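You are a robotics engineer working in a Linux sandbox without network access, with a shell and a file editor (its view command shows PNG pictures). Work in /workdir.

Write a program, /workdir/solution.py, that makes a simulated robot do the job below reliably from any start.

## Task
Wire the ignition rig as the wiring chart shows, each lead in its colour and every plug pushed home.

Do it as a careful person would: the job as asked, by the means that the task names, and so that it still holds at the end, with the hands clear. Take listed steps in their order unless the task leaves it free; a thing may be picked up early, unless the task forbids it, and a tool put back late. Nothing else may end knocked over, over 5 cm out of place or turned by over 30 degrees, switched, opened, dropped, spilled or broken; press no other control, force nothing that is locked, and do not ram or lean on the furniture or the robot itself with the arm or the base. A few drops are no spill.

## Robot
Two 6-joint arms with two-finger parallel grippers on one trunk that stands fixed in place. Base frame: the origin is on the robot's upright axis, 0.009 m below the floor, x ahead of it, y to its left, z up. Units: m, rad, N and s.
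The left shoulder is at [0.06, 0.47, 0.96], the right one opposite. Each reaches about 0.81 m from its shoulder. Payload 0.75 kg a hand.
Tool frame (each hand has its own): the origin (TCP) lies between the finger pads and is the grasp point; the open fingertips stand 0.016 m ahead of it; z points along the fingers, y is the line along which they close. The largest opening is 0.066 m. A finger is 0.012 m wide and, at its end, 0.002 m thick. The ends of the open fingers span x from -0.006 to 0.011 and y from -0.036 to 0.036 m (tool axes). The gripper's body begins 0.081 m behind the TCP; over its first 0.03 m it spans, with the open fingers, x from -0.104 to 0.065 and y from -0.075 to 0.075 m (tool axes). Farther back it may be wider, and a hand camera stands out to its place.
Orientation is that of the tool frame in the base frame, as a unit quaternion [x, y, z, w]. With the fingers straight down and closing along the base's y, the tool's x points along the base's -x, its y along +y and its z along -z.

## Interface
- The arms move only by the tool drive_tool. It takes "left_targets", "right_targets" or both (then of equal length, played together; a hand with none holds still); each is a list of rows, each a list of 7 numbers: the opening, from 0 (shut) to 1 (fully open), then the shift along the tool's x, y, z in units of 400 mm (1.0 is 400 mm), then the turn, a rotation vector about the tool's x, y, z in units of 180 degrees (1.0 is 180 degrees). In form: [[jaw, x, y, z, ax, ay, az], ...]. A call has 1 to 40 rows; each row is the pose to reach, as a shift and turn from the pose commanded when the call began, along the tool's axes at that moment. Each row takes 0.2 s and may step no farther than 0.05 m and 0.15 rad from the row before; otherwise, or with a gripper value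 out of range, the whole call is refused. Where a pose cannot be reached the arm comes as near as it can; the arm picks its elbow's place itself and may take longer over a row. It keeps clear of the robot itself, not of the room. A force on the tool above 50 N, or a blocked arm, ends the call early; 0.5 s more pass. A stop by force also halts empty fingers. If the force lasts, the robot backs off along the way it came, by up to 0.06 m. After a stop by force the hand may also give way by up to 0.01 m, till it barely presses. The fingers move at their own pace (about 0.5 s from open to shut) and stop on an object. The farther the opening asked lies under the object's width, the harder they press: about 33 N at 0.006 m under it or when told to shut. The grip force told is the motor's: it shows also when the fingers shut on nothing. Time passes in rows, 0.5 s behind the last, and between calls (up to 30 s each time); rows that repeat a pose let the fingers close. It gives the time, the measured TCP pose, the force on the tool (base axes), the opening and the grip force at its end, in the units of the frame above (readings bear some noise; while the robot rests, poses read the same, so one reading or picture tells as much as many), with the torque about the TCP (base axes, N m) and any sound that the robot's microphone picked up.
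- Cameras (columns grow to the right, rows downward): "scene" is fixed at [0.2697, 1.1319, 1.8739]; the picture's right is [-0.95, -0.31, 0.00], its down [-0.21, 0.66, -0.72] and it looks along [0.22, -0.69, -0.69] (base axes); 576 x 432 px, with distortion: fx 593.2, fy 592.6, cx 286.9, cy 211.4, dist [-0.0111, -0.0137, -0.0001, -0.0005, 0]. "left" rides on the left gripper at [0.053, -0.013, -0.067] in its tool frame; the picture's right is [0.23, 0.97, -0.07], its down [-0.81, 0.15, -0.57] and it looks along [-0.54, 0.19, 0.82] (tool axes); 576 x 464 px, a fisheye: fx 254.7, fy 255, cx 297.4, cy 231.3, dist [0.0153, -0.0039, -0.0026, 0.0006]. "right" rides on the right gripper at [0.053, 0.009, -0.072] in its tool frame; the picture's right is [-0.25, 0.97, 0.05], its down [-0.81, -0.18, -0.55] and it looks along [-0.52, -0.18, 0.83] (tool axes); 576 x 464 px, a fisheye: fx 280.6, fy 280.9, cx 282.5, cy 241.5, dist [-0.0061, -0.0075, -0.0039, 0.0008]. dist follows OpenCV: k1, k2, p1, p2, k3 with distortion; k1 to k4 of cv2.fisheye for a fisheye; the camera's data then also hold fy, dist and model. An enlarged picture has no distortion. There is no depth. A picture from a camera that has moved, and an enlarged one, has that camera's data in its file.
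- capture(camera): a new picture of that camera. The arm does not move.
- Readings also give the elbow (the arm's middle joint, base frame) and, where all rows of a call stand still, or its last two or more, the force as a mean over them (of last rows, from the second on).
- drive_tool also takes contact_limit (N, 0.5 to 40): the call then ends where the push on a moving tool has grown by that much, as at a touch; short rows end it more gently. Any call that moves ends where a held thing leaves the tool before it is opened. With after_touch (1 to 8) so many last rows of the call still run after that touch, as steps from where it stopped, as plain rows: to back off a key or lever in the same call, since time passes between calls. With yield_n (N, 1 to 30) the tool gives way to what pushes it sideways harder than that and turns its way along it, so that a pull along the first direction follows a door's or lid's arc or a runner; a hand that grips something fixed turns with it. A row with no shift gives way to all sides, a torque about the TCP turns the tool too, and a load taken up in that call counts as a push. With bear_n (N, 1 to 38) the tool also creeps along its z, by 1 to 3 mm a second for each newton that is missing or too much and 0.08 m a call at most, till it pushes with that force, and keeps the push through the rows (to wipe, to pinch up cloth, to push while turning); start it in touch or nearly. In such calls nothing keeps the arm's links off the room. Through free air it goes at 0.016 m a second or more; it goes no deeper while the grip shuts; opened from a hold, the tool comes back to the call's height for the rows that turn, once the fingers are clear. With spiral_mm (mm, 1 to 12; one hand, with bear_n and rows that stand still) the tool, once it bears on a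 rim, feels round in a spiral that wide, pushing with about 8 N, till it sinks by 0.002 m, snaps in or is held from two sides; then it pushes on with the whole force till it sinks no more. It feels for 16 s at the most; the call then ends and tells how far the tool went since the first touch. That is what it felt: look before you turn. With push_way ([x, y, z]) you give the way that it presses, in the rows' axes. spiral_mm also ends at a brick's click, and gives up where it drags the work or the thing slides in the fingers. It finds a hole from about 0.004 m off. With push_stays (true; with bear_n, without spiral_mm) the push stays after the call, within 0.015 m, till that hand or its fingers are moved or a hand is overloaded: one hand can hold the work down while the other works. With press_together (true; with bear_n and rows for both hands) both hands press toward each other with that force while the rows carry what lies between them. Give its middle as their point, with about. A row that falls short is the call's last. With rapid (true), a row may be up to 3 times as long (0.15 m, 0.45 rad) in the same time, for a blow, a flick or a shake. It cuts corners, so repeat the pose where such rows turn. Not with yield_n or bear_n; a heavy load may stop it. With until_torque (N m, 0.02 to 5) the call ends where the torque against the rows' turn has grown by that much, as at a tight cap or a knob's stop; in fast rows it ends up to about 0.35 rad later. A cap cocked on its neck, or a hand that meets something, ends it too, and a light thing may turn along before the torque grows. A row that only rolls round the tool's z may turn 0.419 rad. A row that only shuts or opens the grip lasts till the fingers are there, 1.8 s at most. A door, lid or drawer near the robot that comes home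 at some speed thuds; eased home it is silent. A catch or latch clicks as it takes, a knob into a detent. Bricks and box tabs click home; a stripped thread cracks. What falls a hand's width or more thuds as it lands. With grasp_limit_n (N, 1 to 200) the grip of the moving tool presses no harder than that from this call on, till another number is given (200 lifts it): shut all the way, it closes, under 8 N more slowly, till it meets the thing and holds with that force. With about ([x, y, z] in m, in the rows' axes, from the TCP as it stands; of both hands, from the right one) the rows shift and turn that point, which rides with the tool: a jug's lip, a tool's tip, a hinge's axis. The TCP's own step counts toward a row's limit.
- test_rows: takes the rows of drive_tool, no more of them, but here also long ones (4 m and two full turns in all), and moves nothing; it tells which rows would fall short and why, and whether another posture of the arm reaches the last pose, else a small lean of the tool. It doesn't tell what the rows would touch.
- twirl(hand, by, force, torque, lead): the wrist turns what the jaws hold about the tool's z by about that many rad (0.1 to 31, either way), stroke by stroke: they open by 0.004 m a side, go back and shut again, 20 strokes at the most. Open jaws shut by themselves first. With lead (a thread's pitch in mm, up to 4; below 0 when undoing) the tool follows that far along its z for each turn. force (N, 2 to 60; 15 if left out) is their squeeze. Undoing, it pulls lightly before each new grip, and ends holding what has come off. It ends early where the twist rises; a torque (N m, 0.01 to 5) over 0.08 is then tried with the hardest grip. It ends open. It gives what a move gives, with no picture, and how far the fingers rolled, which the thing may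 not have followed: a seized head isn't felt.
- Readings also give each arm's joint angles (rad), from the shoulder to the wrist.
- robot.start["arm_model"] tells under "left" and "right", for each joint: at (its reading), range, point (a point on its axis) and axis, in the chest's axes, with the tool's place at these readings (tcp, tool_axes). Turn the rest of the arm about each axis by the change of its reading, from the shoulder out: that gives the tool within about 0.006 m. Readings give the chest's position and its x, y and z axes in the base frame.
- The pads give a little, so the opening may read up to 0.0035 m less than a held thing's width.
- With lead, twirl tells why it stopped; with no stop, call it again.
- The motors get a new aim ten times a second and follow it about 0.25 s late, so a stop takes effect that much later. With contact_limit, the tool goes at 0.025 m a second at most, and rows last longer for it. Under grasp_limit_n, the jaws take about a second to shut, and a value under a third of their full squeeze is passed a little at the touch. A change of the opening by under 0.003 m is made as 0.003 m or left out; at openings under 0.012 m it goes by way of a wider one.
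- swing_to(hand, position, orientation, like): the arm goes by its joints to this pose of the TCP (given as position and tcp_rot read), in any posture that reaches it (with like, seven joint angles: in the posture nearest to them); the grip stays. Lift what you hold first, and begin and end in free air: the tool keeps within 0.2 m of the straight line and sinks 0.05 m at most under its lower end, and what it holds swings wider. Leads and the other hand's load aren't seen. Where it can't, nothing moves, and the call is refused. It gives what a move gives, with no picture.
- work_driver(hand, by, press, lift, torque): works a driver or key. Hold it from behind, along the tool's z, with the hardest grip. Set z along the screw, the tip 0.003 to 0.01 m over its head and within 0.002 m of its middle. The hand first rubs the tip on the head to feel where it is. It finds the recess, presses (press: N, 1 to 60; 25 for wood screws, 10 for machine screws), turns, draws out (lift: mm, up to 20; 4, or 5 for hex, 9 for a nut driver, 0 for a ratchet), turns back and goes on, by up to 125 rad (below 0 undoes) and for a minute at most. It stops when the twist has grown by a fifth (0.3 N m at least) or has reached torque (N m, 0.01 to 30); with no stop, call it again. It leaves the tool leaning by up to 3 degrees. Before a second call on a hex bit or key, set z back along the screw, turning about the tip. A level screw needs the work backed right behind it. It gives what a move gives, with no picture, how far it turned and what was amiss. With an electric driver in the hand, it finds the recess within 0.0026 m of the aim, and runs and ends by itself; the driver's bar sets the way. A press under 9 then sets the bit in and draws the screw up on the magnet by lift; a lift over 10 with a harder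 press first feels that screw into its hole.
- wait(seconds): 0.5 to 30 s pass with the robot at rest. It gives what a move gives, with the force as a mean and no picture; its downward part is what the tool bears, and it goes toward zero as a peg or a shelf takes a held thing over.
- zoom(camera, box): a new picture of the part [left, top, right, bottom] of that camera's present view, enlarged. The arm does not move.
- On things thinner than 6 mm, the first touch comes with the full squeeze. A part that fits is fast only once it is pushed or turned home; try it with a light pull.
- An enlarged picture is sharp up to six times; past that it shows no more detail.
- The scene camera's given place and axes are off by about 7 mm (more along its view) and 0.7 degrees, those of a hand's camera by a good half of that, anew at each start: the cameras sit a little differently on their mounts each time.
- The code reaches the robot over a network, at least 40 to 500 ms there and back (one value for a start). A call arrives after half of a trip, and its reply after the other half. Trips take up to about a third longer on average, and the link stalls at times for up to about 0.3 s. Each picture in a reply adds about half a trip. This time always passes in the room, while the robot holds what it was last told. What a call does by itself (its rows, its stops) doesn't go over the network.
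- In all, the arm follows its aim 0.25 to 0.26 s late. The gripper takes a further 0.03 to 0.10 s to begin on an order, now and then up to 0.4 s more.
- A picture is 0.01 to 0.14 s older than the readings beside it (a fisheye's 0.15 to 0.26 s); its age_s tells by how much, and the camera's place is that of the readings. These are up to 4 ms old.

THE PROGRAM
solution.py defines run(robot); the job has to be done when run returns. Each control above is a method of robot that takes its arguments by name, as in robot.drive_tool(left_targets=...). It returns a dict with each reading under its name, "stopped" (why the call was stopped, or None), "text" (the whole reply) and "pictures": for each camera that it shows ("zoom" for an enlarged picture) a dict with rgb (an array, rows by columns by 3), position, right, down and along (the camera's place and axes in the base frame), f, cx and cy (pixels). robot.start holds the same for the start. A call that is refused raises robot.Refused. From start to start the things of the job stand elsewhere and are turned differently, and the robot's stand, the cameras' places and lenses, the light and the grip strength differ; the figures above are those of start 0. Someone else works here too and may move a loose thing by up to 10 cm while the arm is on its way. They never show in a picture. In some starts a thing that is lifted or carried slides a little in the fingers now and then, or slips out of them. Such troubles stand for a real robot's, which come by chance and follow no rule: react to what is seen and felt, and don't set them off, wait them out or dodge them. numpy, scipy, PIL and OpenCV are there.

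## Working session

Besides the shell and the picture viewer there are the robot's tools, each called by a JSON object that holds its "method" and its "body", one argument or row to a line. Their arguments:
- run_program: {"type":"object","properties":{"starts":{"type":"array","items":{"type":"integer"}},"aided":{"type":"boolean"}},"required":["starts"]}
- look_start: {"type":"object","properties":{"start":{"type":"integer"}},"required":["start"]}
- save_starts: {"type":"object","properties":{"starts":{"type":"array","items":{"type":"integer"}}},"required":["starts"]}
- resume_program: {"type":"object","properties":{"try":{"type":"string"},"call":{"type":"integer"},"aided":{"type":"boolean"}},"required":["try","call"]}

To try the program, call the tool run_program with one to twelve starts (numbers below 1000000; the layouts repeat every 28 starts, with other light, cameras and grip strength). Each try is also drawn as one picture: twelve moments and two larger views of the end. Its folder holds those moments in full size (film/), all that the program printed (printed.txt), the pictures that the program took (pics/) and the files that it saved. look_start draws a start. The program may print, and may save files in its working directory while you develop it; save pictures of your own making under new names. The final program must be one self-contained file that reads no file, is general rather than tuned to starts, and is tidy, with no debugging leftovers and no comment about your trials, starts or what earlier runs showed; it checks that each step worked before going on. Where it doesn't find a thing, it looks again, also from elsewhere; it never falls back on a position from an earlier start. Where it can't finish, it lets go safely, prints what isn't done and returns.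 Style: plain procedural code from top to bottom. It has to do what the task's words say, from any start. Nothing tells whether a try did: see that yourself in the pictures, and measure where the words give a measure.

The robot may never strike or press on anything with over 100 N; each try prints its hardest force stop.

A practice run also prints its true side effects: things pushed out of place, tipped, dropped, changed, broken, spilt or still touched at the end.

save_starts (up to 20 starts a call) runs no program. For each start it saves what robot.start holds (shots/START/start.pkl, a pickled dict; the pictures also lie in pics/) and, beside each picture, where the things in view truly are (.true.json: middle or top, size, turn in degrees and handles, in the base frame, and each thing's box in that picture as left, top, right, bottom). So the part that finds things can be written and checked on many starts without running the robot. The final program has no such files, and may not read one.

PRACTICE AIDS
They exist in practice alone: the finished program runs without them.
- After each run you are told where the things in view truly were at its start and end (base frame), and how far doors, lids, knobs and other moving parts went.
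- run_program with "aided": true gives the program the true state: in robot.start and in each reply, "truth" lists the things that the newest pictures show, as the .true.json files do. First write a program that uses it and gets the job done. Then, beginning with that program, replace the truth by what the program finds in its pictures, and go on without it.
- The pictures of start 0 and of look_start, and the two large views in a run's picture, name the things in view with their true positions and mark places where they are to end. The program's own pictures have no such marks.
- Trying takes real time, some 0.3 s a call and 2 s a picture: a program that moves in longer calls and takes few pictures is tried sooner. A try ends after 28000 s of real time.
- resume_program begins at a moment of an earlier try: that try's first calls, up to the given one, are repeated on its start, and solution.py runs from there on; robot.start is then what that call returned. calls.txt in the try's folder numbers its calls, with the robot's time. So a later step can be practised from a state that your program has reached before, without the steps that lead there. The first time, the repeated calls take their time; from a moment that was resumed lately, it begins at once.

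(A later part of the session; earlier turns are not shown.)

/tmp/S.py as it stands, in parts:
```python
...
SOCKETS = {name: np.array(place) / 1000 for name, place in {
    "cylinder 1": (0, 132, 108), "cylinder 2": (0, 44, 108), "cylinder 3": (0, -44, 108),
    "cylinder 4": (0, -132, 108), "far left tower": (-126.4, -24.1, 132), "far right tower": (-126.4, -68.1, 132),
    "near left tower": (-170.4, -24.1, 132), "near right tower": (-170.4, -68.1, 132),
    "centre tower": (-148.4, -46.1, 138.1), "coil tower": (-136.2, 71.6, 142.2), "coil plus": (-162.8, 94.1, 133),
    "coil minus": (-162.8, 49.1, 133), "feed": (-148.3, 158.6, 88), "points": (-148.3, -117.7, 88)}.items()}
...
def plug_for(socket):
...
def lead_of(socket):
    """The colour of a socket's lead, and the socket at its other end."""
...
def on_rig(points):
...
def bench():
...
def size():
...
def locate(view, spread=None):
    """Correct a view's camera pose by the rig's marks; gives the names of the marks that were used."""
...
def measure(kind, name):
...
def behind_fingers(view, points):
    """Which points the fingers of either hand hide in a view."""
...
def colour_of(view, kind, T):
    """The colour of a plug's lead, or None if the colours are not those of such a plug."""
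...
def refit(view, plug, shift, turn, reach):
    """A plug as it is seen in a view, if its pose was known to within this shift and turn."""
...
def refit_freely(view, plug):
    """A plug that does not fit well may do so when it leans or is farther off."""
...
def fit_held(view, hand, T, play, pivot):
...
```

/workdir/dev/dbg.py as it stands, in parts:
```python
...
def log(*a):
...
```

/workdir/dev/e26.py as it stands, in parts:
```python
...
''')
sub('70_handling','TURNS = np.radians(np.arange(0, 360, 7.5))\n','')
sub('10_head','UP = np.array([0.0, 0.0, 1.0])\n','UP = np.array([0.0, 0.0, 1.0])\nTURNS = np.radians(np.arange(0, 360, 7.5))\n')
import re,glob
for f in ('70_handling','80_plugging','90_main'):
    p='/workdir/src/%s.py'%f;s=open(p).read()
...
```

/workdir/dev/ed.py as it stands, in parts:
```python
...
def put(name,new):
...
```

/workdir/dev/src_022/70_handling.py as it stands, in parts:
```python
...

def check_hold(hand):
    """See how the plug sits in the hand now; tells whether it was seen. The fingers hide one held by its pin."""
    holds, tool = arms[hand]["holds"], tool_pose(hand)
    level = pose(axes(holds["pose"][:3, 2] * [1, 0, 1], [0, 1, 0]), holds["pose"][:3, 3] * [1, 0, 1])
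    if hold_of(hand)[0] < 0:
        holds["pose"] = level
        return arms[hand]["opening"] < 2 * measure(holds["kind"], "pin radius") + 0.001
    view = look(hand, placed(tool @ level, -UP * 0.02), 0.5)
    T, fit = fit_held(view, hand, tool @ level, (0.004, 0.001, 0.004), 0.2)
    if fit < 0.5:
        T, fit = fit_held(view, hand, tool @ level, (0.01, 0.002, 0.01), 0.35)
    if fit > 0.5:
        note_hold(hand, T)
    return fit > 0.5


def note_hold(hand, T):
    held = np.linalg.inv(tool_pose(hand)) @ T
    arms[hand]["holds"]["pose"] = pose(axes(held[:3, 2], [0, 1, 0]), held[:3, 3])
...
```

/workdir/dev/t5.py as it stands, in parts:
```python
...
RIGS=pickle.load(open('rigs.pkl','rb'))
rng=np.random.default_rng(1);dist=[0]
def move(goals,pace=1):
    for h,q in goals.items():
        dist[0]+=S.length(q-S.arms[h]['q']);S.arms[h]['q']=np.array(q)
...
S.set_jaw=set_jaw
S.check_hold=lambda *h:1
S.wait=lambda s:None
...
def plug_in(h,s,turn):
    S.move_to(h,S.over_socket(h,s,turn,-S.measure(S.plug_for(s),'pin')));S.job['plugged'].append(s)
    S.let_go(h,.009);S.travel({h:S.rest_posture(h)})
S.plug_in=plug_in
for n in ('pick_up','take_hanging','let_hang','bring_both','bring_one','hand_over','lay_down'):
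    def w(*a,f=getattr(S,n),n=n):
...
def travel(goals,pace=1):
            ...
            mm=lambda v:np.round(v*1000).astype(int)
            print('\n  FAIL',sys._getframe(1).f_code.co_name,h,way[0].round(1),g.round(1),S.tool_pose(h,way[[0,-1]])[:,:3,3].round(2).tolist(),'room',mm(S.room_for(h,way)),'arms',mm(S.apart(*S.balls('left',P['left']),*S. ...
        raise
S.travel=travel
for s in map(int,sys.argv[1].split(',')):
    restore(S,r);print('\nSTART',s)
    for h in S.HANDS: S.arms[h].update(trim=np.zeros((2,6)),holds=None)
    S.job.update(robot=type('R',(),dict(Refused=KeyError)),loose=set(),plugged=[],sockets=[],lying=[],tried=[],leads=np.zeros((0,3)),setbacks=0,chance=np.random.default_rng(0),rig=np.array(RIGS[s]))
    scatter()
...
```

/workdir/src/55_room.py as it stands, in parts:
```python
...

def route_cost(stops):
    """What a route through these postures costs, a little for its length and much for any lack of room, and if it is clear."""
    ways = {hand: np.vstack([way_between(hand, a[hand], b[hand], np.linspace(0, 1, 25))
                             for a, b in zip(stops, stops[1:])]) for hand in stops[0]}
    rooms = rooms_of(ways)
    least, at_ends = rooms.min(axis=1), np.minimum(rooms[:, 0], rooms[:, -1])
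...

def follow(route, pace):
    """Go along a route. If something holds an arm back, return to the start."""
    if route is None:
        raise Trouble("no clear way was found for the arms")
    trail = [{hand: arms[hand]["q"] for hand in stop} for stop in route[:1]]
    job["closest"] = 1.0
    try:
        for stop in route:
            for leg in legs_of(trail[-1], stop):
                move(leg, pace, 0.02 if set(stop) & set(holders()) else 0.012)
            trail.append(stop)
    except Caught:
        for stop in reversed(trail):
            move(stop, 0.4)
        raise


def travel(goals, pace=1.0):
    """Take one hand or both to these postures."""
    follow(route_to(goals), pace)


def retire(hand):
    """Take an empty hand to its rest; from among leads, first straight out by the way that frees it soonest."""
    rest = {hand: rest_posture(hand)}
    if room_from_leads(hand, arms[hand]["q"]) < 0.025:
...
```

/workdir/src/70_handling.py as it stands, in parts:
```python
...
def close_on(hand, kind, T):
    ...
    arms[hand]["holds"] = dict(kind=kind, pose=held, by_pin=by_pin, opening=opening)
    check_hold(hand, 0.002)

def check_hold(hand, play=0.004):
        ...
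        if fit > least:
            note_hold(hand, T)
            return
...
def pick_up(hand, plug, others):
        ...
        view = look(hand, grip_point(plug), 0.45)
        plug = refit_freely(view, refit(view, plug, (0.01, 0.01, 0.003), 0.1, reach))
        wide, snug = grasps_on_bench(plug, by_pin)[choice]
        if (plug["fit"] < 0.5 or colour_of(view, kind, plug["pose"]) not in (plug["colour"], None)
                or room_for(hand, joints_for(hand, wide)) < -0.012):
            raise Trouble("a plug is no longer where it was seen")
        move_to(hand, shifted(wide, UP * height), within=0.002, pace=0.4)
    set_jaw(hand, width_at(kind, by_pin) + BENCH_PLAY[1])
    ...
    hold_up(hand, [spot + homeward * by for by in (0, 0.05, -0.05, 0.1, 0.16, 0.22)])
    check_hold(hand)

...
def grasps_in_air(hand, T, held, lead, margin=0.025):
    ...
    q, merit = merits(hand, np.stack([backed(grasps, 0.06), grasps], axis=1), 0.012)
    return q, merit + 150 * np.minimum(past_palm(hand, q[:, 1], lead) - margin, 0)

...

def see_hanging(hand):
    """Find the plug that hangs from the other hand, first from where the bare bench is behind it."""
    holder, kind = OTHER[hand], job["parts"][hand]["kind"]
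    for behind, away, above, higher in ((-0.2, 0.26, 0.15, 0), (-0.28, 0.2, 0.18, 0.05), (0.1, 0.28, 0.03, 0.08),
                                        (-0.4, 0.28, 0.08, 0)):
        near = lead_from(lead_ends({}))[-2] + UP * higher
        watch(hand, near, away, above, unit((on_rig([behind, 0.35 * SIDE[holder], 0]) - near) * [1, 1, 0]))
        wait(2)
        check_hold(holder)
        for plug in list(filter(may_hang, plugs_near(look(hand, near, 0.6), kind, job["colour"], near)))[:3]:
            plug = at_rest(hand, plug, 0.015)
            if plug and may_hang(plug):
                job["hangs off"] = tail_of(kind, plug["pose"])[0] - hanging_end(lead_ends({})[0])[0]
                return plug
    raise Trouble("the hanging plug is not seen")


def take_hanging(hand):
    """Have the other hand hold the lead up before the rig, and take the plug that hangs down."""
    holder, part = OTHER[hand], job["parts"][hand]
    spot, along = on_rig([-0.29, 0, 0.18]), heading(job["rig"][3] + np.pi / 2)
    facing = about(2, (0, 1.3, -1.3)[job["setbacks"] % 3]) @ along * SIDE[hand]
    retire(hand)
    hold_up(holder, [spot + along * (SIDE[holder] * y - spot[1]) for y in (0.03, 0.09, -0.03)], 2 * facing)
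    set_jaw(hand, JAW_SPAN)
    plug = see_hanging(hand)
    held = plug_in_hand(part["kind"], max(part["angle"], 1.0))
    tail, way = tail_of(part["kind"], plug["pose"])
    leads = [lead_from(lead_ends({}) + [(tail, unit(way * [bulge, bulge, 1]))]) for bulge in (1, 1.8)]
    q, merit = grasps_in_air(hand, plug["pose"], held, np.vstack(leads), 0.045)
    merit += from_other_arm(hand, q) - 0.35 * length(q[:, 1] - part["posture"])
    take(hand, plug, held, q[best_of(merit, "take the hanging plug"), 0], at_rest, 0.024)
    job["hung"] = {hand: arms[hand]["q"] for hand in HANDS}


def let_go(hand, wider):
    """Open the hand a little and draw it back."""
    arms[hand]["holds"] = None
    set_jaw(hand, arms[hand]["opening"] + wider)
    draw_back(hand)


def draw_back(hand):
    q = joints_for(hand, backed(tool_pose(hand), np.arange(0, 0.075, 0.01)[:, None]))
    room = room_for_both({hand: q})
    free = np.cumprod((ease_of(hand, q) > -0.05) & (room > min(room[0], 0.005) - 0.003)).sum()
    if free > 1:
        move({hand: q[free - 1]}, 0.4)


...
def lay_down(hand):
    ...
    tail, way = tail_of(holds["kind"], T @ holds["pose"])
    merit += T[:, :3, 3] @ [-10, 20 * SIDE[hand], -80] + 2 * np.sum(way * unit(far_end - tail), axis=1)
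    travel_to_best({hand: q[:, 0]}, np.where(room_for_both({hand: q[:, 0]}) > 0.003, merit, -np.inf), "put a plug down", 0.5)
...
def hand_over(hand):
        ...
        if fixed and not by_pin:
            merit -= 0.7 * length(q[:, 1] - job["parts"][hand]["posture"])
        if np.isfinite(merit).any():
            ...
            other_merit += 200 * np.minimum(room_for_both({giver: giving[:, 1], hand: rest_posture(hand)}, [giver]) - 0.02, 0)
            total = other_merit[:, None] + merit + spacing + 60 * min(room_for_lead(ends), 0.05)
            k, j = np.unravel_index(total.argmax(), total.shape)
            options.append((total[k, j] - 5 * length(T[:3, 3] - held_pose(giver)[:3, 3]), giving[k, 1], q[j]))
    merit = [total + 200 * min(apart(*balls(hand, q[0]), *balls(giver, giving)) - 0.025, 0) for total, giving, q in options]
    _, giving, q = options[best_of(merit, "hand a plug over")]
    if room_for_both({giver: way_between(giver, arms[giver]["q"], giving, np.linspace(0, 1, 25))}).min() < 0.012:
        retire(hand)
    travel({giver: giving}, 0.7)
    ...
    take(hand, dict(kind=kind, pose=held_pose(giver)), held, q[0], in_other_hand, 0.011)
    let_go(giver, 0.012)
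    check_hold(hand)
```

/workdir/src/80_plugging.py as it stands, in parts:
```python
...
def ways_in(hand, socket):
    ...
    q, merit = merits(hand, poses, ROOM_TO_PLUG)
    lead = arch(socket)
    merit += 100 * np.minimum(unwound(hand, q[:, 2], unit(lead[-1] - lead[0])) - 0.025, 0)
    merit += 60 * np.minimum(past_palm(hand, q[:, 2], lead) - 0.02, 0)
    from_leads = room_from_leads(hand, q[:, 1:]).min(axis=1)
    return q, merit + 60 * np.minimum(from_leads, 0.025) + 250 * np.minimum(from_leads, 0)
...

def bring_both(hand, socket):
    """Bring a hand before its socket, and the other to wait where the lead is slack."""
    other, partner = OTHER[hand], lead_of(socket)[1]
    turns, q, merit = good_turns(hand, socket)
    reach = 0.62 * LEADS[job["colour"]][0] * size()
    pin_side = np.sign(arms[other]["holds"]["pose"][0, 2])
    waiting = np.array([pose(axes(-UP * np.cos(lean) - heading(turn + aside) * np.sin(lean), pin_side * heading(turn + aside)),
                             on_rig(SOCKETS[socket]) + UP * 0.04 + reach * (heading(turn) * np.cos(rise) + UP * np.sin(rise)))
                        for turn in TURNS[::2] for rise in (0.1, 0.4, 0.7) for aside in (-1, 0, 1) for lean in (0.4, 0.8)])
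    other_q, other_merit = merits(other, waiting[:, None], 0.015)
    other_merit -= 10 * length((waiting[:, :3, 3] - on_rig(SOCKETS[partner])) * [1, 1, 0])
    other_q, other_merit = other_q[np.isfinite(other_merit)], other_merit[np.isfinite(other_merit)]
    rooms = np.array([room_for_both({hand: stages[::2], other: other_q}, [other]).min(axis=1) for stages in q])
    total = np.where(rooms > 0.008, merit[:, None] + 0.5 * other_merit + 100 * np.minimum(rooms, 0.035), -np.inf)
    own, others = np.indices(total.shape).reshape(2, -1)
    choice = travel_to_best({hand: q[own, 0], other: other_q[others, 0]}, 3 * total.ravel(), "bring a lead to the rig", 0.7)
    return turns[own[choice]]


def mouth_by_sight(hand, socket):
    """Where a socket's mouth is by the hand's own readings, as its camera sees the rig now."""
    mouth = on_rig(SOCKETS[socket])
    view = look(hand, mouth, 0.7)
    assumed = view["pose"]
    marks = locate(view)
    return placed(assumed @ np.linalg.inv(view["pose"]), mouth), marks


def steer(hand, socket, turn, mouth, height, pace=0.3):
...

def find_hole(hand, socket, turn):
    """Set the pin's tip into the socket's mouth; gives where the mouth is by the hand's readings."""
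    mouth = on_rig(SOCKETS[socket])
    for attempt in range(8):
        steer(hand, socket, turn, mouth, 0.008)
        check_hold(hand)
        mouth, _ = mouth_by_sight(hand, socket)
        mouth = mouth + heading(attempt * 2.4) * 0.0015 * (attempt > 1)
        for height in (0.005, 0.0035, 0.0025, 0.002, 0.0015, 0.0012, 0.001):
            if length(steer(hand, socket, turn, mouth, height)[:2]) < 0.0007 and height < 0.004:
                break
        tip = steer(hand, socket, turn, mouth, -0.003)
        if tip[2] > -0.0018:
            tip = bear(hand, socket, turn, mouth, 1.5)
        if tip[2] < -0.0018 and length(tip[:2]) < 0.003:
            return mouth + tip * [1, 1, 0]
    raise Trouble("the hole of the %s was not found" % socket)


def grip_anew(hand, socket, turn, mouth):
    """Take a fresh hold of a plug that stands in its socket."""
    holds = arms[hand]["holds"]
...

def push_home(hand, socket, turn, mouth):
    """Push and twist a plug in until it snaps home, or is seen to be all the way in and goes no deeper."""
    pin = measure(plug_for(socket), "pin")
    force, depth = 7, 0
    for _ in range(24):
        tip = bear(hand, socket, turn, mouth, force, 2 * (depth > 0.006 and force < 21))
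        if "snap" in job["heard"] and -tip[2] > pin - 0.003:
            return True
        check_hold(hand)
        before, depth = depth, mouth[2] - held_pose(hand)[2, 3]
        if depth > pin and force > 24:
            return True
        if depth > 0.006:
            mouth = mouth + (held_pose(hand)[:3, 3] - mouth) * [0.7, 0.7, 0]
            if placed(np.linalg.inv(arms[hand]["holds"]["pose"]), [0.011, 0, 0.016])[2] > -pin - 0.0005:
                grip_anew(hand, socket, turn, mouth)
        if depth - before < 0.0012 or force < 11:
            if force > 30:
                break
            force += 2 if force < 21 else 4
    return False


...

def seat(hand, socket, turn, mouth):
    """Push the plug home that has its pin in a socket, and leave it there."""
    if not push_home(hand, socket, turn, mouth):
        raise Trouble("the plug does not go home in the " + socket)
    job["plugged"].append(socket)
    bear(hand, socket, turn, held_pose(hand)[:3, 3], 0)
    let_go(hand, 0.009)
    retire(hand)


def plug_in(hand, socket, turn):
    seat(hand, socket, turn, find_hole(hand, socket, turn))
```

```bash
cd /workdir/dev; cat > e27.py <<'E'
from ed import *
put('legs_of','')
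sub('55_room','''def route_cost(stops):''','''def ways_along(stops, count):
    return {hand: np.vstack([way_between(hand, a[hand], b[hand], np.linspace(0, 1, count))
                             for a, b in zip(stops, stops[1:])]) for hand in stops[0]}


def route_cost(stops):''')
sub('55_room','''    ways = {hand: np.vstack([way_between(hand, a[hand], b[hand], np.linspace(0, 1, 25))
                             for a, b in zip(stops, stops[1:])]) for hand in stops[0]}
    rooms''','''    ways = ways_along(stops, 25)
    rooms''')
put('follow','''
def follow(route, pace):
    """Go along a route, in short legs where a lead might hang on a hand. An arm that is held back returns to the start."""
    if route is None:
        raise Trouble("no clear way was found for the arms")
    if not route:
        return
    stops, count = [{hand: arms[hand]["q"] for hand in route[0]}, *route], 60
    ways, risky, gone = ways_along(stops, count), 0, 0
    for hand, way in ways.items():
        room = room_from_leads(hand, way)
        steps = length(np.gradient(placed(tool_pose(hand, way), PALM[:, :3]), axis=0)).max(axis=1)
        risky = np.maximum(risky, steps * (room < 0.12) * (np.minimum.accumulate(room) < 0.025))
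    for k, step in enumerate(risky):
        leg, share = divmod(k, count)
        gone += step
        if share == count - 1 or (gone > 0.04 and risky[k:(leg + 1) * count].sum() > 0.01):
            gone = 0
            try:
                move({hand: way[k] for hand, way in ways.items()}, pace, 0.02 if set(ways) & set(holders()) else 0.012)
            except Caught:
                for stop in stops[leg::-1]:
                    move(stop, 0.4)
                raise
''')
put('check_hold','''
def check_hold(hand):
    """See how the plug sits in the hand now. The fingers hide one that is held by its pin."""
    holds = arms[hand]["holds"]
    if holds["by_pin"]:
        return
    tool, best = tool_pose(hand), 0.5
    expected = tool @ pose(axes(holds["pose"][:3, 2] * [1, 0, 1], [0, 1, 0]), holds["pose"][:3, 3] * [1, 0, 1])
    view = look(hand, placed(expected, -UP * 0.02), 0.5)
    for slide, pivot in ((0.001, 0.04), (0.004, 0.2), (0.01, 0.35)):
        T, fit = fit_held(view, hand, expected, (slide, 0.001, slide), pivot)
        fit -= 12 * length(T[:3, 3] - expected[:3, 3])
        if fit > best:
            best, held = fit, np.linalg.inv(tool) @ T
            holds["pose"] = pose(axes(held[:3, 2], [0, 1, 0]), held[:3, 3])
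        if best > 0.75 - 25 * slide:
            break
''')
put('note_hold','')
sub('70_handling','check_hold(hand, 0.002)','check_hold(hand)')
sub('70_handling','''        plug = refit_freely(view, refit(view, plug, (0.01, 0.01, 0.003), 0.1, reach))
        wide, snug = grasps_on_bench(plug, by_pin)[choice]
        if (plug["fit"] < 0.5 or colour_of(view, kind, plug["pose"]) not in (plug["colour"], None)
                or room_for(hand, joints_for(hand, wide)) < -0.012):
            raise Trouble("a plug is no longer where it was seen")
''','''        seen = refit_freely(view, refit(view, plug, (0.01, 0.01, 0.003), 0.1, reach))
        if seen["fit"] > 0.5 and colour_of(view, kind, seen["pose"]) in (plug["colour"], None):
            plug = seen
        elif height or not behind_fingers(view, placed(plug["pose"], -UP * [[0], [0.02], [0.04]])).any():
            raise Trouble("a plug is no longer where it was seen")
        wide, snug = grasps_on_bench(plug, by_pin)[choice]
        if room_for(hand, joints_for(hand, wide)) < -0.012:
            raise Trouble("a plug is not where there is room to take it")
''')
sub('70_handling','''        move({hand: q[free - 1]}, 0.4)
''','''        try:
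            follow([{hand: q[free - 1]}], 0.4)
        except Caught as trouble:
            note(trouble)
''')
sub('70_handling','2 * np.sum(way * unit(far_end - tail), axis=1)','2 * dot(way, unit(far_end - tail))')
put('see_hanging','''
def see_hanging(hand):
    """Find the plug that hangs from the other hand, first from where the bare bench is behind it."""
    holder, kind = OTHER[hand], job["parts"][hand]["kind"]
    for behind, away, above in ((-0.2, 0.26, 0.15), (-0.28, 0.2, 0.22), (0.1, 0.28, 0.1), (-0.4, 0.28, 0.08)):
        expected = lead_from(lead_ends({}))[-2]
        watch(hand, expected, away, above, unit((on_rig([behind, 0.35 * SIDE[holder], 0]) - expected) * [1, 1, 0]))
        wait(2)
        check_hold(holder)
        for near, spread in ((expected, 0.6), (expected + UP * 0.07, 0.95)):
            for plug in list(filter(may_hang, plugs_near(look(hand, near, spread), kind, job["colour"], near)))[:3]:
                plug = at_rest(hand, plug, 0.015)
                if plug and may_hang(plug):
                    job["hangs off"] = tail_of(kind, plug["pose"])[0] - hanging_end(lead_ends({})[0])[0]
                    return plug
    raise Trouble("the hanging plug is not seen")
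''')
sub('70_handling','''    merit += from_other_arm(hand, q) - 0.35 * length(q[:, 1] - part["posture"])
''','''    twist = twisted(0, {hand: q[:, 1]}, {h: job["parts"][h]["posture"] for h in HANDS if job["parts"][h]["socket"]},
                    {**all_holds(), hand: dict(kind=part["kind"], pose=held)})
    merit += from_other_arm(hand, q) - 0.2 * length(q[:, 1] - part["posture"]) - twist_cost(twist)
''')
sub('70_handling','''            total = other_merit[:, None] + merit + spacing + 60 * min(room_for_lead(ends), 0.05)
''','''            total = other_merit[:, None] + merit + spacing + 60 * min(room_for_lead(ends), 0.05)
            twist = twisted(job["twist"], {}, {giver: giving[:, 1:]})
            total -= 0.5 * twist_cost(twist)
            if not by_pin:
                total -= twist_cost(twisted(twist, {hand: q[:, 1]}, {hand: job["parts"][hand]["posture"]},
                                            {hand: dict(kind=kind, pose=held)}))
''')
sub('70_handling','merit -= 0.7 * length(q[:, 1] - job["parts"][hand]["posture"])','merit -= 0.5 * length(q[:, 1] - job["parts"][hand]["posture"])')
sub('70_handling','''    let_go(giver, 0.012)
    check_hold(hand)
''','''    let_go(giver, 0.012)
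    retire(giver)
    check_hold(hand)
''')
sub('70_handling','''past_palm(hand, q[:, 1], lead) - margin, 0)''','''past_palm(hand, q[:, 1], lead) - margin, 0)''')
sub('80_plugging','''    lead = arch(socket)
    merit += 100 * np.minimum(unwound(hand, q[:, 2], unit(lead[-1] - lead[0])) - 0.025, 0)
    merit += 60 * np.minimum(past_palm(hand, q[:, 2], lead) - 0.02, 0)
''','''    onward = unit(on_rig(SOCKETS[lead_of(socket)[1]]) - on_rig(SOCKETS[socket]))
    merit += 100 * np.minimum(unwound(hand, q[:, 2], onward) - 0.025, 0)
    merit += 80 * np.minimum(past_palm(hand, q[:, 2:], arch(socket)).min(axis=1) - 0.02, 0)
''')
put('bring_both','''
def bring_both(hand, socket):
    """Bring a hand before its socket, and the other to wait where the lead is slack, untwisted and before the first."""
    other, partner = OTHER[hand], lead_of(socket)[1]
    turns, q, merit = good_turns(hand, socket)
    mouth, reach = on_rig(SOCKETS[socket]), 0.62 * LEADS[job["colour"]][0] * size()
    pin_side = np.sign(arms[other]["holds"]["pose"][0, 2])
    waiting = np.array([pose(about(2, turn + aside) @ about(0, roll) @ about(1, lean) @ axes(-UP, [pin_side, 0, 0]),
                             mouth + UP * 0.04 + reach * (heading(turn) * np.cos(rise) + UP * np.sin(rise)))
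                        for turn in TURNS[::2] for rise in (0.1, 0.4, 0.7) for aside in (-1, 0, 1)
                        for roll in (-0.8, 0, 0.8) for lean in (0.4, 0.8)])
    other_q, other_merit = merits(other, waiting[:, None], 0.015)
    if job["parts"][other]["socket"]:
        other_merit -= 10 * length((waiting[:, :3, 3] - on_rig(SOCKETS[partner])) * [1, 1, 0])
    waiting, other_q, other_merit = (values[np.isfinite(other_merit)] for values in (waiting, other_q, other_merit))
    total = merit[:, None] + 0.5 * other_merit
    for stages, row in zip(q, total):
        room = room_for_both({hand: stages[::2], other: other_q}, [other]).min(axis=1)
        lead = sail(lead_from(lead_ends({hand: stages[2], other: other_q})))
        ahead = unit(waiting[:, :2, 3] - mouth[:2]) @ unit(tool_pose(hand, stages[2])[:2, 2])
        row += np.where(room > 0.008, 100 * np.minimum(room, 0.035), -np.inf) + 3 * np.minimum(ahead, 0.2)
        row += 50 * np.minimum(past_palm(hand, stages[2:], lead).min(axis=1), 0.025)
        row += 50 * np.minimum(past_palm(other, other_q, lead)[:, 0], 0.025)
        row -= 0.7 * twist_cost(twisted(job["twist"], {}, {hand: stages[2], other: other_q[:, 0]}))
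    own, others = np.indices(total.shape).reshape(2, -1)
    choice = travel_to_best({hand: q[own, 0], other: other_q[others, 0]}, 3 * total.ravel(), "bring a lead to the rig", 0.7)
    return turns[own[choice]]
''')
put('mouth_by_sight','''
def mouth_by_sight(hand, socket, otherwise):
    """Where a socket's mouth is by the hand's own readings, as its camera sees the rig now."""
    mouth = on_rig(SOCKETS[socket])
    view = look(hand, mouth, 0.7)
    assumed = view["pose"]
    marks = locate(view)
    return placed(assumed @ np.linalg.inv(view["pose"]), mouth) if socket in marks or len(marks) > 2 else otherwise
''')
put('find_hole','''
def find_hole(hand, socket, turn):
    """Set the pin's tip into the socket's mouth; gives where the mouth is by the hand's readings."""
    seen = on_rig(SOCKETS[socket])
    sight = (over_socket(hand, socket, turn, 0) @ mount_of(hand))[:3, 3] - seen
    for farther in (0, 0, 0.002, -0.002, 0.004, -0.004):  # the camera tells the distance least well
        steer(hand, socket, turn, seen, np.clip(0.028 - sight[2], 0.008, 0.025))
        check_hold(hand)
        seen = mouth_by_sight(hand, socket, seen)
        mouth = seen - unit(sight * [1, 1, 0]) * farther * (1 + job["setbacks"] % 2 / 2)
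        for height in (0.006, 0.0035, 0.003, 0.0025, 0.002, 0.0017, 0.0014, 0.0012, 0.001):
            if length(steer(hand, socket, turn, mouth, height)[:2]) < 0.0007 and height < 0.004:
                break
        tip = steer(hand, socket, turn, mouth, -0.003)
        if tip[2] > -0.0018:
            tip = bear(hand, socket, turn, mouth, 1.5)
        if tip[2] < -0.0018 and length(tip[:2]) < 0.003:
            return mouth + tip * [1, 1, 0]
    steer(hand, socket, turn, seen, 0.02)
    raise Trouble("the hole of the %s was not found" % socket)
''')
put('push_home','''
def push_home(hand, socket, turn, mouth):
    """Push and twist a plug in until it is heard to snap home."""
    pin = measure(plug_for(socket), "pin")
    force, depth, snaps = 7, 0, job["heard"].count("snap")
    for _ in range(24):
        bear(hand, socket, turn, mouth, force, 2 * (depth > 0.006 and force < 21))
        if job["heard"].count("snap") == snaps:
            check_hold(hand)
        before, depth = depth, mouth[2] - held_pose(hand)[2, 3]
        if job["heard"].count("snap") > snaps:
            return depth > pin - 0.006
        if depth > 0.006:
            mouth = mouth + (held_pose(hand)[:3, 3] - mouth) * [0.7, 0.7, 0]
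            if placed(np.linalg.inv(arms[hand]["holds"]["pose"]), [0.011, 0, 0.016])[2] > -pin - 0.0005:
                grip_anew(hand, socket, turn, mouth)
        if depth - before < 0.0012 or force < 11:
            if force > 30:
                break
            force += 2 if force < 21 else 4
    return False
''')
put('seat','''
def seat(hand, socket, turn, mouth):
    """Push the plug home that has its pin in a socket, and leave it there."""
    home = push_home(hand, socket, turn, mouth)
    bear(hand, socket, turn, held_pose(hand)[:3, 3], 0)
    if not home:
        raise Trouble("the plug does not go home in the " + socket)
    job["plugged"].append(socket)
    if holders() == [hand]:
        job["leads"] = np.vstack([job["leads"], arch(socket)])
    let_go(hand, 0.009)
    retire(hand)
''')
E
python e27.py; python - <<'E'
import re
s=open('t5.py').read()
s=s.replace("def move(goals,pace=1):\n","def move(goals,pace=1,give=0):\n    S.job['twist']=S.twisted(S.job['twist'],{},goals);NM[0]+=1\n")
s=s.replace("dist=[0]","dist=[0];NM=[0];TW=[]")
s=s.replace("""S.job['plugged'].append(s)
    S.let_go(h,.009);S.travel({h:S.rest_posture(h)})""","""print('<%.0f>'%np.degrees(S.job['twist']),end='');TW.append(np.degrees(abs(S.job['twist'])))
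    S.seat(h,s,turn,None)
S.push_home=lambda *a:True;S.bear=lambda *a:None""")
s=s.replace("loose=set(),","loose=set(),twist=0,heard='',")
s+="\nprint('\\nMOVES',NM,'twist',np.percentile(TW,[50,75,90,100]).round(),'cpu',time.process_time())\n"
open('t5.py','w').write(s)
E
nproc; for s in 2 3 4 9; do (python t5.py $s > /tmp/t5_$s.txt 2>&1 &) ; done; sleep 100; cat /tmp/t5_{2,3,4,9}.txt
```

```text
2
```

```bash
sleep 120; cat /tmp/t5_{2,3,4,9}.txt; ps aux | grep t5.py | head
```

```text
START 2

 red: pick_up L[long 11](2); take_han R(8); bring_bo R(3); <-41>bring_on L(1); <-131>
 red: pick_up L[long 7](2); take_han R(7); bring_bo R(4); <5>bring_on L(2); <-66>
 blue: pick_up L[short 9](4); take_han R(4); bring_bo R(3); <-31>bring_on L(2); <-36>
 red: pick_up R[long 8](3); hand_ove L(8); take_han R(7); bring_bo R(7); <12>hand_ove R(10); bring_on R(1); <42>
 red: pick_up R[long 11](2); hand_ove L(9); take_han R(7); bring_bo R(4); <-35>hand_ove R(7); bring_on R(4); <-54>
 yellow: pick_up L[bullet 8](2); take_han R(8); bring_bo R(9); <72>bring_on L(1); <73>
 green: pick_up R[bullet 7](3); take_han L(5); bring_bo L(7); <54>bring_on R(2); <45>
MOVES [200] twist [ 43.  63.  72. 131.] cpu 74.341609585

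START 3

 red: pick_up L[long 12](3); take_han R(6); bring_bo R(3); <-47>bring_on L(1); <-224>
 red: pick_up L[long 12](3); take_han R(6); bring_bo R(4); <-44>bring_on L(1); <-166>
 blue: pick_up L[short 9](4); take_han R(4); bring_bo R(3); <5>bring_on L(2); <8>
 red: pick_up R[long 8](2); hand_ove L(8); take_han R(5); bring_bo R(2); <-57>hand_ove R(7); bring_on R(4); <42>
 red: pick_up R[long 8](2); hand_ove L(8); take_han R(8); bring_bo R(3); <14>hand_ove R(9); bring_on R(2); <62>
 yellow: pick_up L[bullet 8](4); take_han R(6); bring_bo R(8); <-34>bring_on L(1); <-20>
 green: pick_up R[bullet 8](3); take_han L(8); bring_bo L(8); <58>bring_on R(2); <64>
MOVES [195] twist [ 45.  61. 136. 224.] cpu 67.338012315

START 4

 red: pick_up R[long pin 8](2); hand_ove L(7); take_han R(5); bring_bo R(3); <-9>bring_on L(1); <-39>
 red: pick_up L[long 8](3); hand_ove R(9); take_han L(6); bring_bo L(8); <58>hand_ove L(7); bring_on L(4); <28>
 blue: pick_up L[short 9](3); take_han R(9); bring_bo R(3); <74>bring_on L(2); <74>
 red: pick_up R[long 11](2); take_han L(6); bring_bo L(8); <57>bring_on R(1); <93>
 red: pick_up L[long 11](2); hand_ove R(10); take_han L(6); bring_bo L(8); <-20>hand_ove L(7); bring_on L(4); <-69>
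 yellow: pick_up L[bullet 8](3); hand_ove R(6); take_han L(6); bring_bo L(3); <102>hand_ove L(8); bring_on L(5); <-5>
 green: pick_up R[bullet 8](3); take_han L(6); bring_bo L(8); <51>bring_on R(2); <60>
MOVES [219] twist [ 58.  73.  87. 102.] cpu 91.426815568

START 9

 red: pick_up L[long 10](4); take_han R(5); bring_bo R(2); <-6>bring_on L(1); <-197>
 red: pick_up L[long 9](3); take_han R(5); bring_bo R(2); <-34>bring_on L(1); <-159>
 blue: pick_up L[short 7](4); take_han R(4); bring_bo R(2); <93>bring_on L(2); <21>
 red: pick_up R[long 8](2); hand_ove L(9); take_han R(7); bring_bo R(8); <-64>hand_ove R(7); bring_on R(4); <27>
 red: pick_up R[long 8](2); hand_ove L(8); take_han R(8); bring_bo R(3); <73>hand_ove R(7); bring_on R(2); <60>
 yellow: pick_up L[bullet 6](3); hand_ove R(7); hand_ove L(7); take_han R(6); bring_bo R(7); <-39>bring_on L(2); <-40>
 green: pick_up R[bullet 7](3); take_han L(8); bring_bo L(9); <-84>bring_on R(1); <-119>
MOVES [217] twist [ 62.  91. 147. 197.] cpu 94.746432036
agent     9152  0.0  0.0   4320  2600 ?        S    07:07   0:00 grep t5.py
```

```bash
cd /workdir/dev; python - <<'E'
s=open('t5.py').read()
s=s.replace("for s in map(int","""_b=S.best_of
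def best_of(m,what):
    if what.startswith('take the hang'):
        L=sys._getframe(1).f_locals;h=L['hand'];print('\\n holder',S.tool_pose(L['holder'])[:3].round(2).T.tolist(),S.arms[L['holder']]['q'].round(1))
        for k in range(0,48,2):
            if np.isfinite(m[k]): print('   z',S.tool_pose(h,L['q'][k,1])[:3,2].round(1),L['q'][k,1].round(1),'tw %.0f merit %.1f'%(np.degrees(L['twist'][k]),m[k]+S.twist_cost(L['twist'][k])))
        CNT[0]+=1
        if CNT[0]>1: sys.exit()
    return _b(m,what)
S.best_of=best_of;CNT=[0]
for s in map(int""")
open('/tmp/t5b.py','w').write("import sys;sys.path.insert(0,'/workdir/dev')\n"+s)
E
python /tmp/t5b.py 3
```

```text
START 3

 red: pick_up L[long 12](3); take_han R
 holder [[-0.59, 0.58, 0.57], [-0.06, 0.67, -0.74], [-0.81, -0.47, -0.36], [0.21, 0.04, 1.17]] [0.8 0.3 1.2 1.2 1.8 0.6]
   z [ 0.9 -0.1 -0.5] [ 1.6  0.8  1.3 -1.2  1.4  2.4] tw -270 merit 2.5
   z [ 0.8 -0.3 -0.5] [ 1.5  0.9  1.  -1.   1.6  2.3] tw -285 merit 2.8
   z [-0.9  0.3 -0.4] [ 0.9  1.   0.9  1.   1.7 -2.2] tw -94 merit -2.1
   z [-0.8  0.5 -0.3] [ 0.8  0.9  1.3  1.1  1.5 -2.3] tw -108 merit 1.5
   z [-0.6  0.7 -0.3] [ 0.8  0.7  1.5  1.3  1.3 -2.4] tw -123 merit 2.5
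   z [-0.5  0.9 -0.2] [ 0.8  0.6  1.8  1.6  1.1 -2.5] tw -137 merit 3.2
   z [-0.2  1.  -0.2] [ 0.9  0.6  2.   1.9  1.  -2.6] tw -152 merit 3.6
   z [ 0.   1.  -0.2] [ 1.   0.5  2.1  2.3  0.9 -2.7] tw -166 merit 3.0
   z [ 0.2  1.  -0.2] [ 1.1  0.5  2.2  2.8  0.8 -2.9] tw -181 merit 1.8
(6); bring_bo R(3); <-47>bring_on L(1); <-224>
 red: pick_up L[long 12](3); take_han R
 holder [[-0.59, 0.58, 0.57], [-0.06, 0.67, -0.74], [-0.81, -0.47, -0.36], [0.21, 0.04, 1.17]] [0.8 0.3 1.2 1.2 1.8 0.6]
   z [-0.7  0.2 -0.7] [ 0.9  0.8  1.   0.6  1.6 -2. ] tw -106 merit -5.0
   z [-0.6  0.4 -0.7] [ 0.9  0.7  1.3  0.8  1.3 -2. ] tw -121 merit -2.2
   z [-0.4  0.6 -0.7] [ 0.9  0.5  1.6  0.9  1.  -2.1] tw -135 merit -0.3
   z [-0.3  0.7 -0.6] [ 0.9  0.4  1.8  1.2  0.8 -2.1] tw -150 merit 1.2
   z [-0.1  0.8 -0.6] [ 1.   0.4  2.   1.5  0.5 -2.3] tw -164 merit 1.8
   z [ 0.1  0.9 -0.5] [ 1.1  0.3  2.1  2.2  0.4 -2.7] tw -179 merit 1.9
   z [ 0.5  0.7 -0.4] [ 1.3  0.4  2.1 -2.6  0.5  2.6] tw -207 merit 2.5
```

```bash
cd /workdir/dev; cat > e28.py <<'E'
from ed import *
put('hold_up','''
def hold_up(hand, spots, liking=lambda q: 0):
    """Let the held lead hang down to one of some spots, the first if it can be; liking rates the arm's postures."""
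    kind, held = arms[hand]["holds"]["kind"], arms[hand]["holds"]["pose"]
    places = np.array([spot + UP * z for spot in spots for z in (0, 0.04)])
    leans = [np.zeros(3)] + [heading(turn) * lean for turn in TURNS[::4] for lean in (0.3, 0.6, 0.9, 1.2)]
    R = np.array([rotation(lean) @ axes(-UP, heading(turn)) for lean in leans for turn in TURNS[::3]])
    below = hanging_end(tail_of(kind, pose(R, np.zeros(3)) @ held))[0]
    T = pose(R, places[:, None] - below).reshape(-1, 4, 4)
    q, merit = merits(hand, T[:, None], 0.03)
    end = tail_of(kind, T @ held)
    job["hangs off"] = np.zeros(3)
    merit += (4 * T[:, 2, 3] - 1.5 * end[1][:, 2] - 0.3 * length(q[:, 0] - arms[hand]["q"])
              - 15 * np.repeat(length((places - spots[0])[:, :2]), len(R)) + 40 * np.minimum(room_for_lead([end]), 0.08))
    free = (np.isfinite(merit) & (unwound(hand, q[:, 0], -UP) > 0.02)
            & (T[:, 2, 3] > bench() + LEADS[job["colour"]][0] * size() + 0.06))
    travel_to_best({hand: q[free, 0]}, merit[free] + liking(q[free, 0]), "hold a lead up", 0.7)
''')
put('take_hanging','''
def take_hanging(hand):
    """Have the other hand hold the lead up before the rig, and take the plug that hangs down."""
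    holder, part = OTHER[hand], job["parts"][hand]
    spot, along = on_rig([-0.29, 0, 0.18]), heading(job["rig"][3] + np.pi / 2)
    spots = [spot + along * (SIDE[holder] * y - spot[1]) for y in (0.03, 0.09, -0.03)]
    facing = about(2, (0, 1.3, -1.3)[job["setbacks"] % 3]) @ along * SIDE[hand]
    held = plug_in_hand(part["kind"], max(part["angle"], 1.0))
    holds = {**all_holds(), hand: dict(kind=part["kind"], pose=held)}
    planned = {h: job["parts"][h]["posture"] for h in HANDS if job["parts"][h]["socket"]}
    retire(hand)
    set_jaw(hand, JAW_SPAN)

    def grasps(T, lead, holding):
        q, merit = grasps_in_air(hand, T, held, lead, 0.045)
        q, merit = q[np.isfinite(merit)], merit[np.isfinite(merit)]
        twist = twisted(0, {holder: holding, hand: q[:, 1]}, {holder: holding, **planned}, holds)
        return q, merit - 0.2 * length(q[:, 1] - part["posture"]) - twist_cost(twist)

    def liking(holding):
        merit = grasps(pose(axes(-UP, along), spots[0] - UP * 0.03), np.zeros((0, 3)), holding[:, None])[1]
        return merit.max(axis=1, initial=-20) - 2 * unit(held_pose(holder, holding)[:, :2, 2]) @ facing[:2]

    hold_up(holder, spots, liking)
    plug = see_hanging(hand)
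    tail, way = tail_of(part["kind"], plug["pose"])
    leads = [lead_from(lead_ends({}) + [(tail, unit(way * [bulge, bulge, 1]))]) for bulge in (1, 1.8)]
    q, merit = grasps(plug["pose"], np.vstack(leads), arms[holder]["q"])
    take(hand, plug, held, q[best_of(merit + from_other_arm(hand, q), "take the hanging plug"), 0], at_rest, 0.024)
    job["hung"] = {hand: arms[hand]["q"] for hand in HANDS}
''')
E
python e28.py; (python t5.py 3,9 > /tmp/a.txt 2>&1 &) ; python t5.py 2,7 ; sleep 20; cat /tmp/a.txt; python t21.py 024 | head -30; grep -h "hangs off" ../runs/024*/log.txt | awk '{print $6,$7,$8,$9}' | sort | awk '{printf "%s:%d,%d,%d ",substr($1,1,1),$2,$3,$4}'
```

```text
START 2

 red: pick_up L[long 11](2); take_han R(10); bring_bo R(3); <-18>bring_on L(1); <-109>
 red: pick_up L[long 7](2); take_han R(7); bring_bo R(5); <41>bring_on L(2); <-30>
 blue: pick_up L[short 9](4); take_han R(4); bring_bo R(3); <-31>bring_on L(2); <-36>
 red: pick_up R[long 8](3); hand_ove L(8); take_han R(7); bring_bo R(7); <12>hand_ove R(10); bring_on R(1); <42>
 red: pick_up R[long 11](2); hand_ove L(10); take_han R(7); bring_bo R(4); <-35>hand_ove R(7); bring_on R(4); <-54>
 yellow: pick_up L[bullet 8](2); take_han R(8); bring_bo R(9); <72>bring_on L(1); <73>
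 green: pick_up R[bullet 7](3); take_han L(8); bring_bo L(2); <15>bring_on R(2); <0>
START 7

 red: pick_up L[long 9](2); take_han R(12); bring_bo R(3); <20>bring_on L(2); <-64>
 blue: pick_up L[short 7](4); take_han R(7); bring_bo R(3); <-87>bring_on L(2); <-92>
 red: pick_up L[long pin 8](2); hand_ove R(8); take_han L(6); bring_bo L(9); <-57>bring_on R(2); <23>
 red: pick_up R[long 8](2); hand_ove L(10); take_han R(8); bring_bo R(5); <-21>hand_ove R(11); bring_on R(1); <50>
 red: pick_up R[long 8](3); hand_ove L(8); take_han R(8); bring_bo R(4); <-4>hand_ove R(10); bring_on R(2); <-15>
 yellow: pick_up L[bullet 7](2); take_han R(11); bring_bo R(2); <56>bring_on L(2); <11>
 green: pick_up R[bullet 6](3); hand_ove L(5); hand_ove R(4); take_han L(7); bring_bo L(1); <29>bring_on R(3); <-19>
MOVES [426] twist [ 33.  56.  77. 109.] cpu 148.469093473

START 3

 red: pick_up L[long 12](3); take_han R(7); bring_bo R(3); <12>bring_on L(1); <-5>
 red: pick_up L[long 12](3); take_han R(9); bring_bo R(8); <-43>bring_on L(1); <-73>
 blue: pick_up L[short 9](4); take_han R(4); bring_bo R(3); <5>bring_on L(2); <8>
 red: pick_up R[long 8](2); hand_ove L(8); take_han R(5); bring_bo R(2); <-57>hand_ove R(7); bring_on R(4); <42>
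 red: pick_up R[long 8](2); hand_ove L(8); take_han R(8); bring_bo R(3); <14>hand_ove R(9); bring_on R(2); <62>
 yellow: pick_up L[bullet 8](4); take_han R(10); bring_bo R(3); <44>bring_on L(1); <72>
 green: pick_up R[bullet 8](3); take_han L(9); bring_bo L(7); <-2>bring_on R(3); <-58>
START 9

 red: pick_up L[long 10](3); take_han R(8); bring_bo R(4); <-35>bring_on L(1); <-84>
 red: pick_up L[long 10](4); take_han R(7); bring_bo R(3); <14>bring_on L(3); <36>
 blue: pick_up L[short 7](4); take_han R(5); bring_bo R(2); <66>bring_on L(2); <-6>
 red: pick_up R[long 8](2); hand_ove L(9); take_han R(8); bring_bo R(10); <-51>hand_ove R(8); bring_on R(4); <27>
 red: pick_up R[long 9](2); hand_ove L(8); take_han R(6); bring_bo R(2); <-2>hand_ove R(10); bring_on R(2); <29>
 yellow: pick_up L[bullet 6](3); hand_ove R(5); hand_ove L(4); take_han R(6); bring_bo R(7); <107>bring_on L(2); <27>
 green: pick_up R[bullet 7](3); take_han L(8); bring_bo L(2); <-39>bring_on R(1); <-31>
MOVES [388] twist [ 36.  58.  73. 107.] cpu 143.869578866
56 5.114656209945679
b:0,-23,-15 b:-17,-2,-24 b:-22,-6,-6 b:-28,-9,-24 b:-32,8,-18 b:-32,-7,-32 b:-5,4,-10 b:-6,-23,-25 b:-7,-7,-9 b:-8,-31,-35 b:-8,19,-25 b:-9,-18,-13 g:-11,0,-2 g:-15,-6,4 g:-6,0,-10 g:-8,-3,-14 g:-8,-12,-13 g:-9,-3,-6 g:17,-44,-11 g:18,-45,-11 g:36,-40,-42 g:39,-18,-28 r:0,67,-27 r:-10,25,10 r:-15,60,-24 r:-18,-83,-33 r:-21,30,1 r:-21,34,135 r:-22,29,2 r:-23,44,-6 r:-24,30,7 r:-26,-14,-16 r:-28,-1,-14 r:-29,13,-13 r:-31,-15,-19 r:-32,-4,103 r:-34,-18,-23 r:-35,20,-16 r:-36,-17,-24 r:-37,7,-17 r:-40,-2,-19 r:-41,13,-18 r:-41,29,-14 r:-42,-59,-31 r:-45,-47,-25 r:-49,0,-21 r:-5,50,-19 r:-50,13,-23 r:-54,10,-23 r:-54,0,-24 r:-55,8,-25 r:-64,-73,-18 r:-7,59,-26 r:-7,24,12 r:-70,-72,-31 r:-72,-54,-27 r:-78,-58,-21 r:-8,25,10 r:-8,-96,-22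 r:-86,-53,-21 r:-9,-70,-23 r:13,-104,-7 r:19,-22,136 r:23,-4,-4 r:25,110,4 r:37,53,88 r:39,65,-31 r:4,-70,-29 r:45,65,-28 r:54,-54,115 r:55,57,-33 r:58,-75,1 r:61,20,90 r:62,25,98 r:75,-51,12 r:78,-47,13 r:79,-47,20 y:0,-9,26 y:0,-8,-7 y:-1,-7,-33 y:-19,-4,27 y:-3,22,24 y:-4,-2,-11 y:-5,28,-30 y:-6,-4,-4 y:-7,9,-6 y:-9,-3,2 y:10,23,26 y:11,1,-29 y:15,19,24 y:17,33,-34 y:19,34,-25 y:21,-12,27 y:24,12,27 y:28,-4,24 y:30,6,21 y:30,-3,26 
```

```bash
cd /workdir/dev; grep -H "hangs off" ../runs/024*/log.txt | awk '$9>60' | cut -c9-200; python - <<'E'
from util import *
import re,os
args=[]
for f in sorted(glob.glob('../runs/024*/log.txt')):
    for l in open(f):
        if 'hangs off' in l and float(l.split()[8])>60:
            n=int(l.split()[0][1:]);run=f.split('/')[2]
            v=[r['n'] for r in recs(run,'view') if r['n']<=n and r['who'][0]=='see_hanging'][-1];args.append('%s:%d'%(run,v))
os.system('python pick.py 480 3 '+' '.join(args))
E
```

```text
024_start114/log.txt:[244 540s r706]   hangs off red 37.3 53.0 88.8 tail (array([0.2922, 0.1202, 1.1393]), array([ 0.1925, -0.5266,  0.828 ]))
024_start114/log.txt:[1618 2961s r5149]   hangs off red 19.8 -22.4 136.8 tail (array([0.3442, 0.0106, 1.208 ]), array([-0.3835,  0.337 , -0.8599]))
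024_start116/log.txt:[545 1449s r2340]   hangs off red 54.0 -54.1 115.4 tail (array([ 0.285 , -0.1235,  1.132 ]), array([0.069 , 0.6789, 0.731 ]))
024_start119/log.txt:[216 528s r788]   hangs off red 62.6 25.0 98.1 tail (array([0.3465, 0.1018, 1.0957]), array([-0.1869, -0.9715,  0.1459]))
024_start120/log.txt:[236 629s r828]   hangs off red -32.2 -4.2 103.0 tail (array([0.2132, 0.0716, 1.1226]), array([ 0.5971, -0.31  ,  0.7399]))
024_start122/log.txt:[108 252s r335]   hangs off red 61.5 20.5 90.7 tail (array([0.2873, 0.117 , 1.1657]), array([-0.2016, -0.6903,  0.6949]))
024_start127/log.txt:[287 645s r927]   hangs off red -21.7 34.7 135.4 tail (array([0.215 , 0.0383, 1.1875]), array([ 0.9733, -0.1247, -0.1926]))
```

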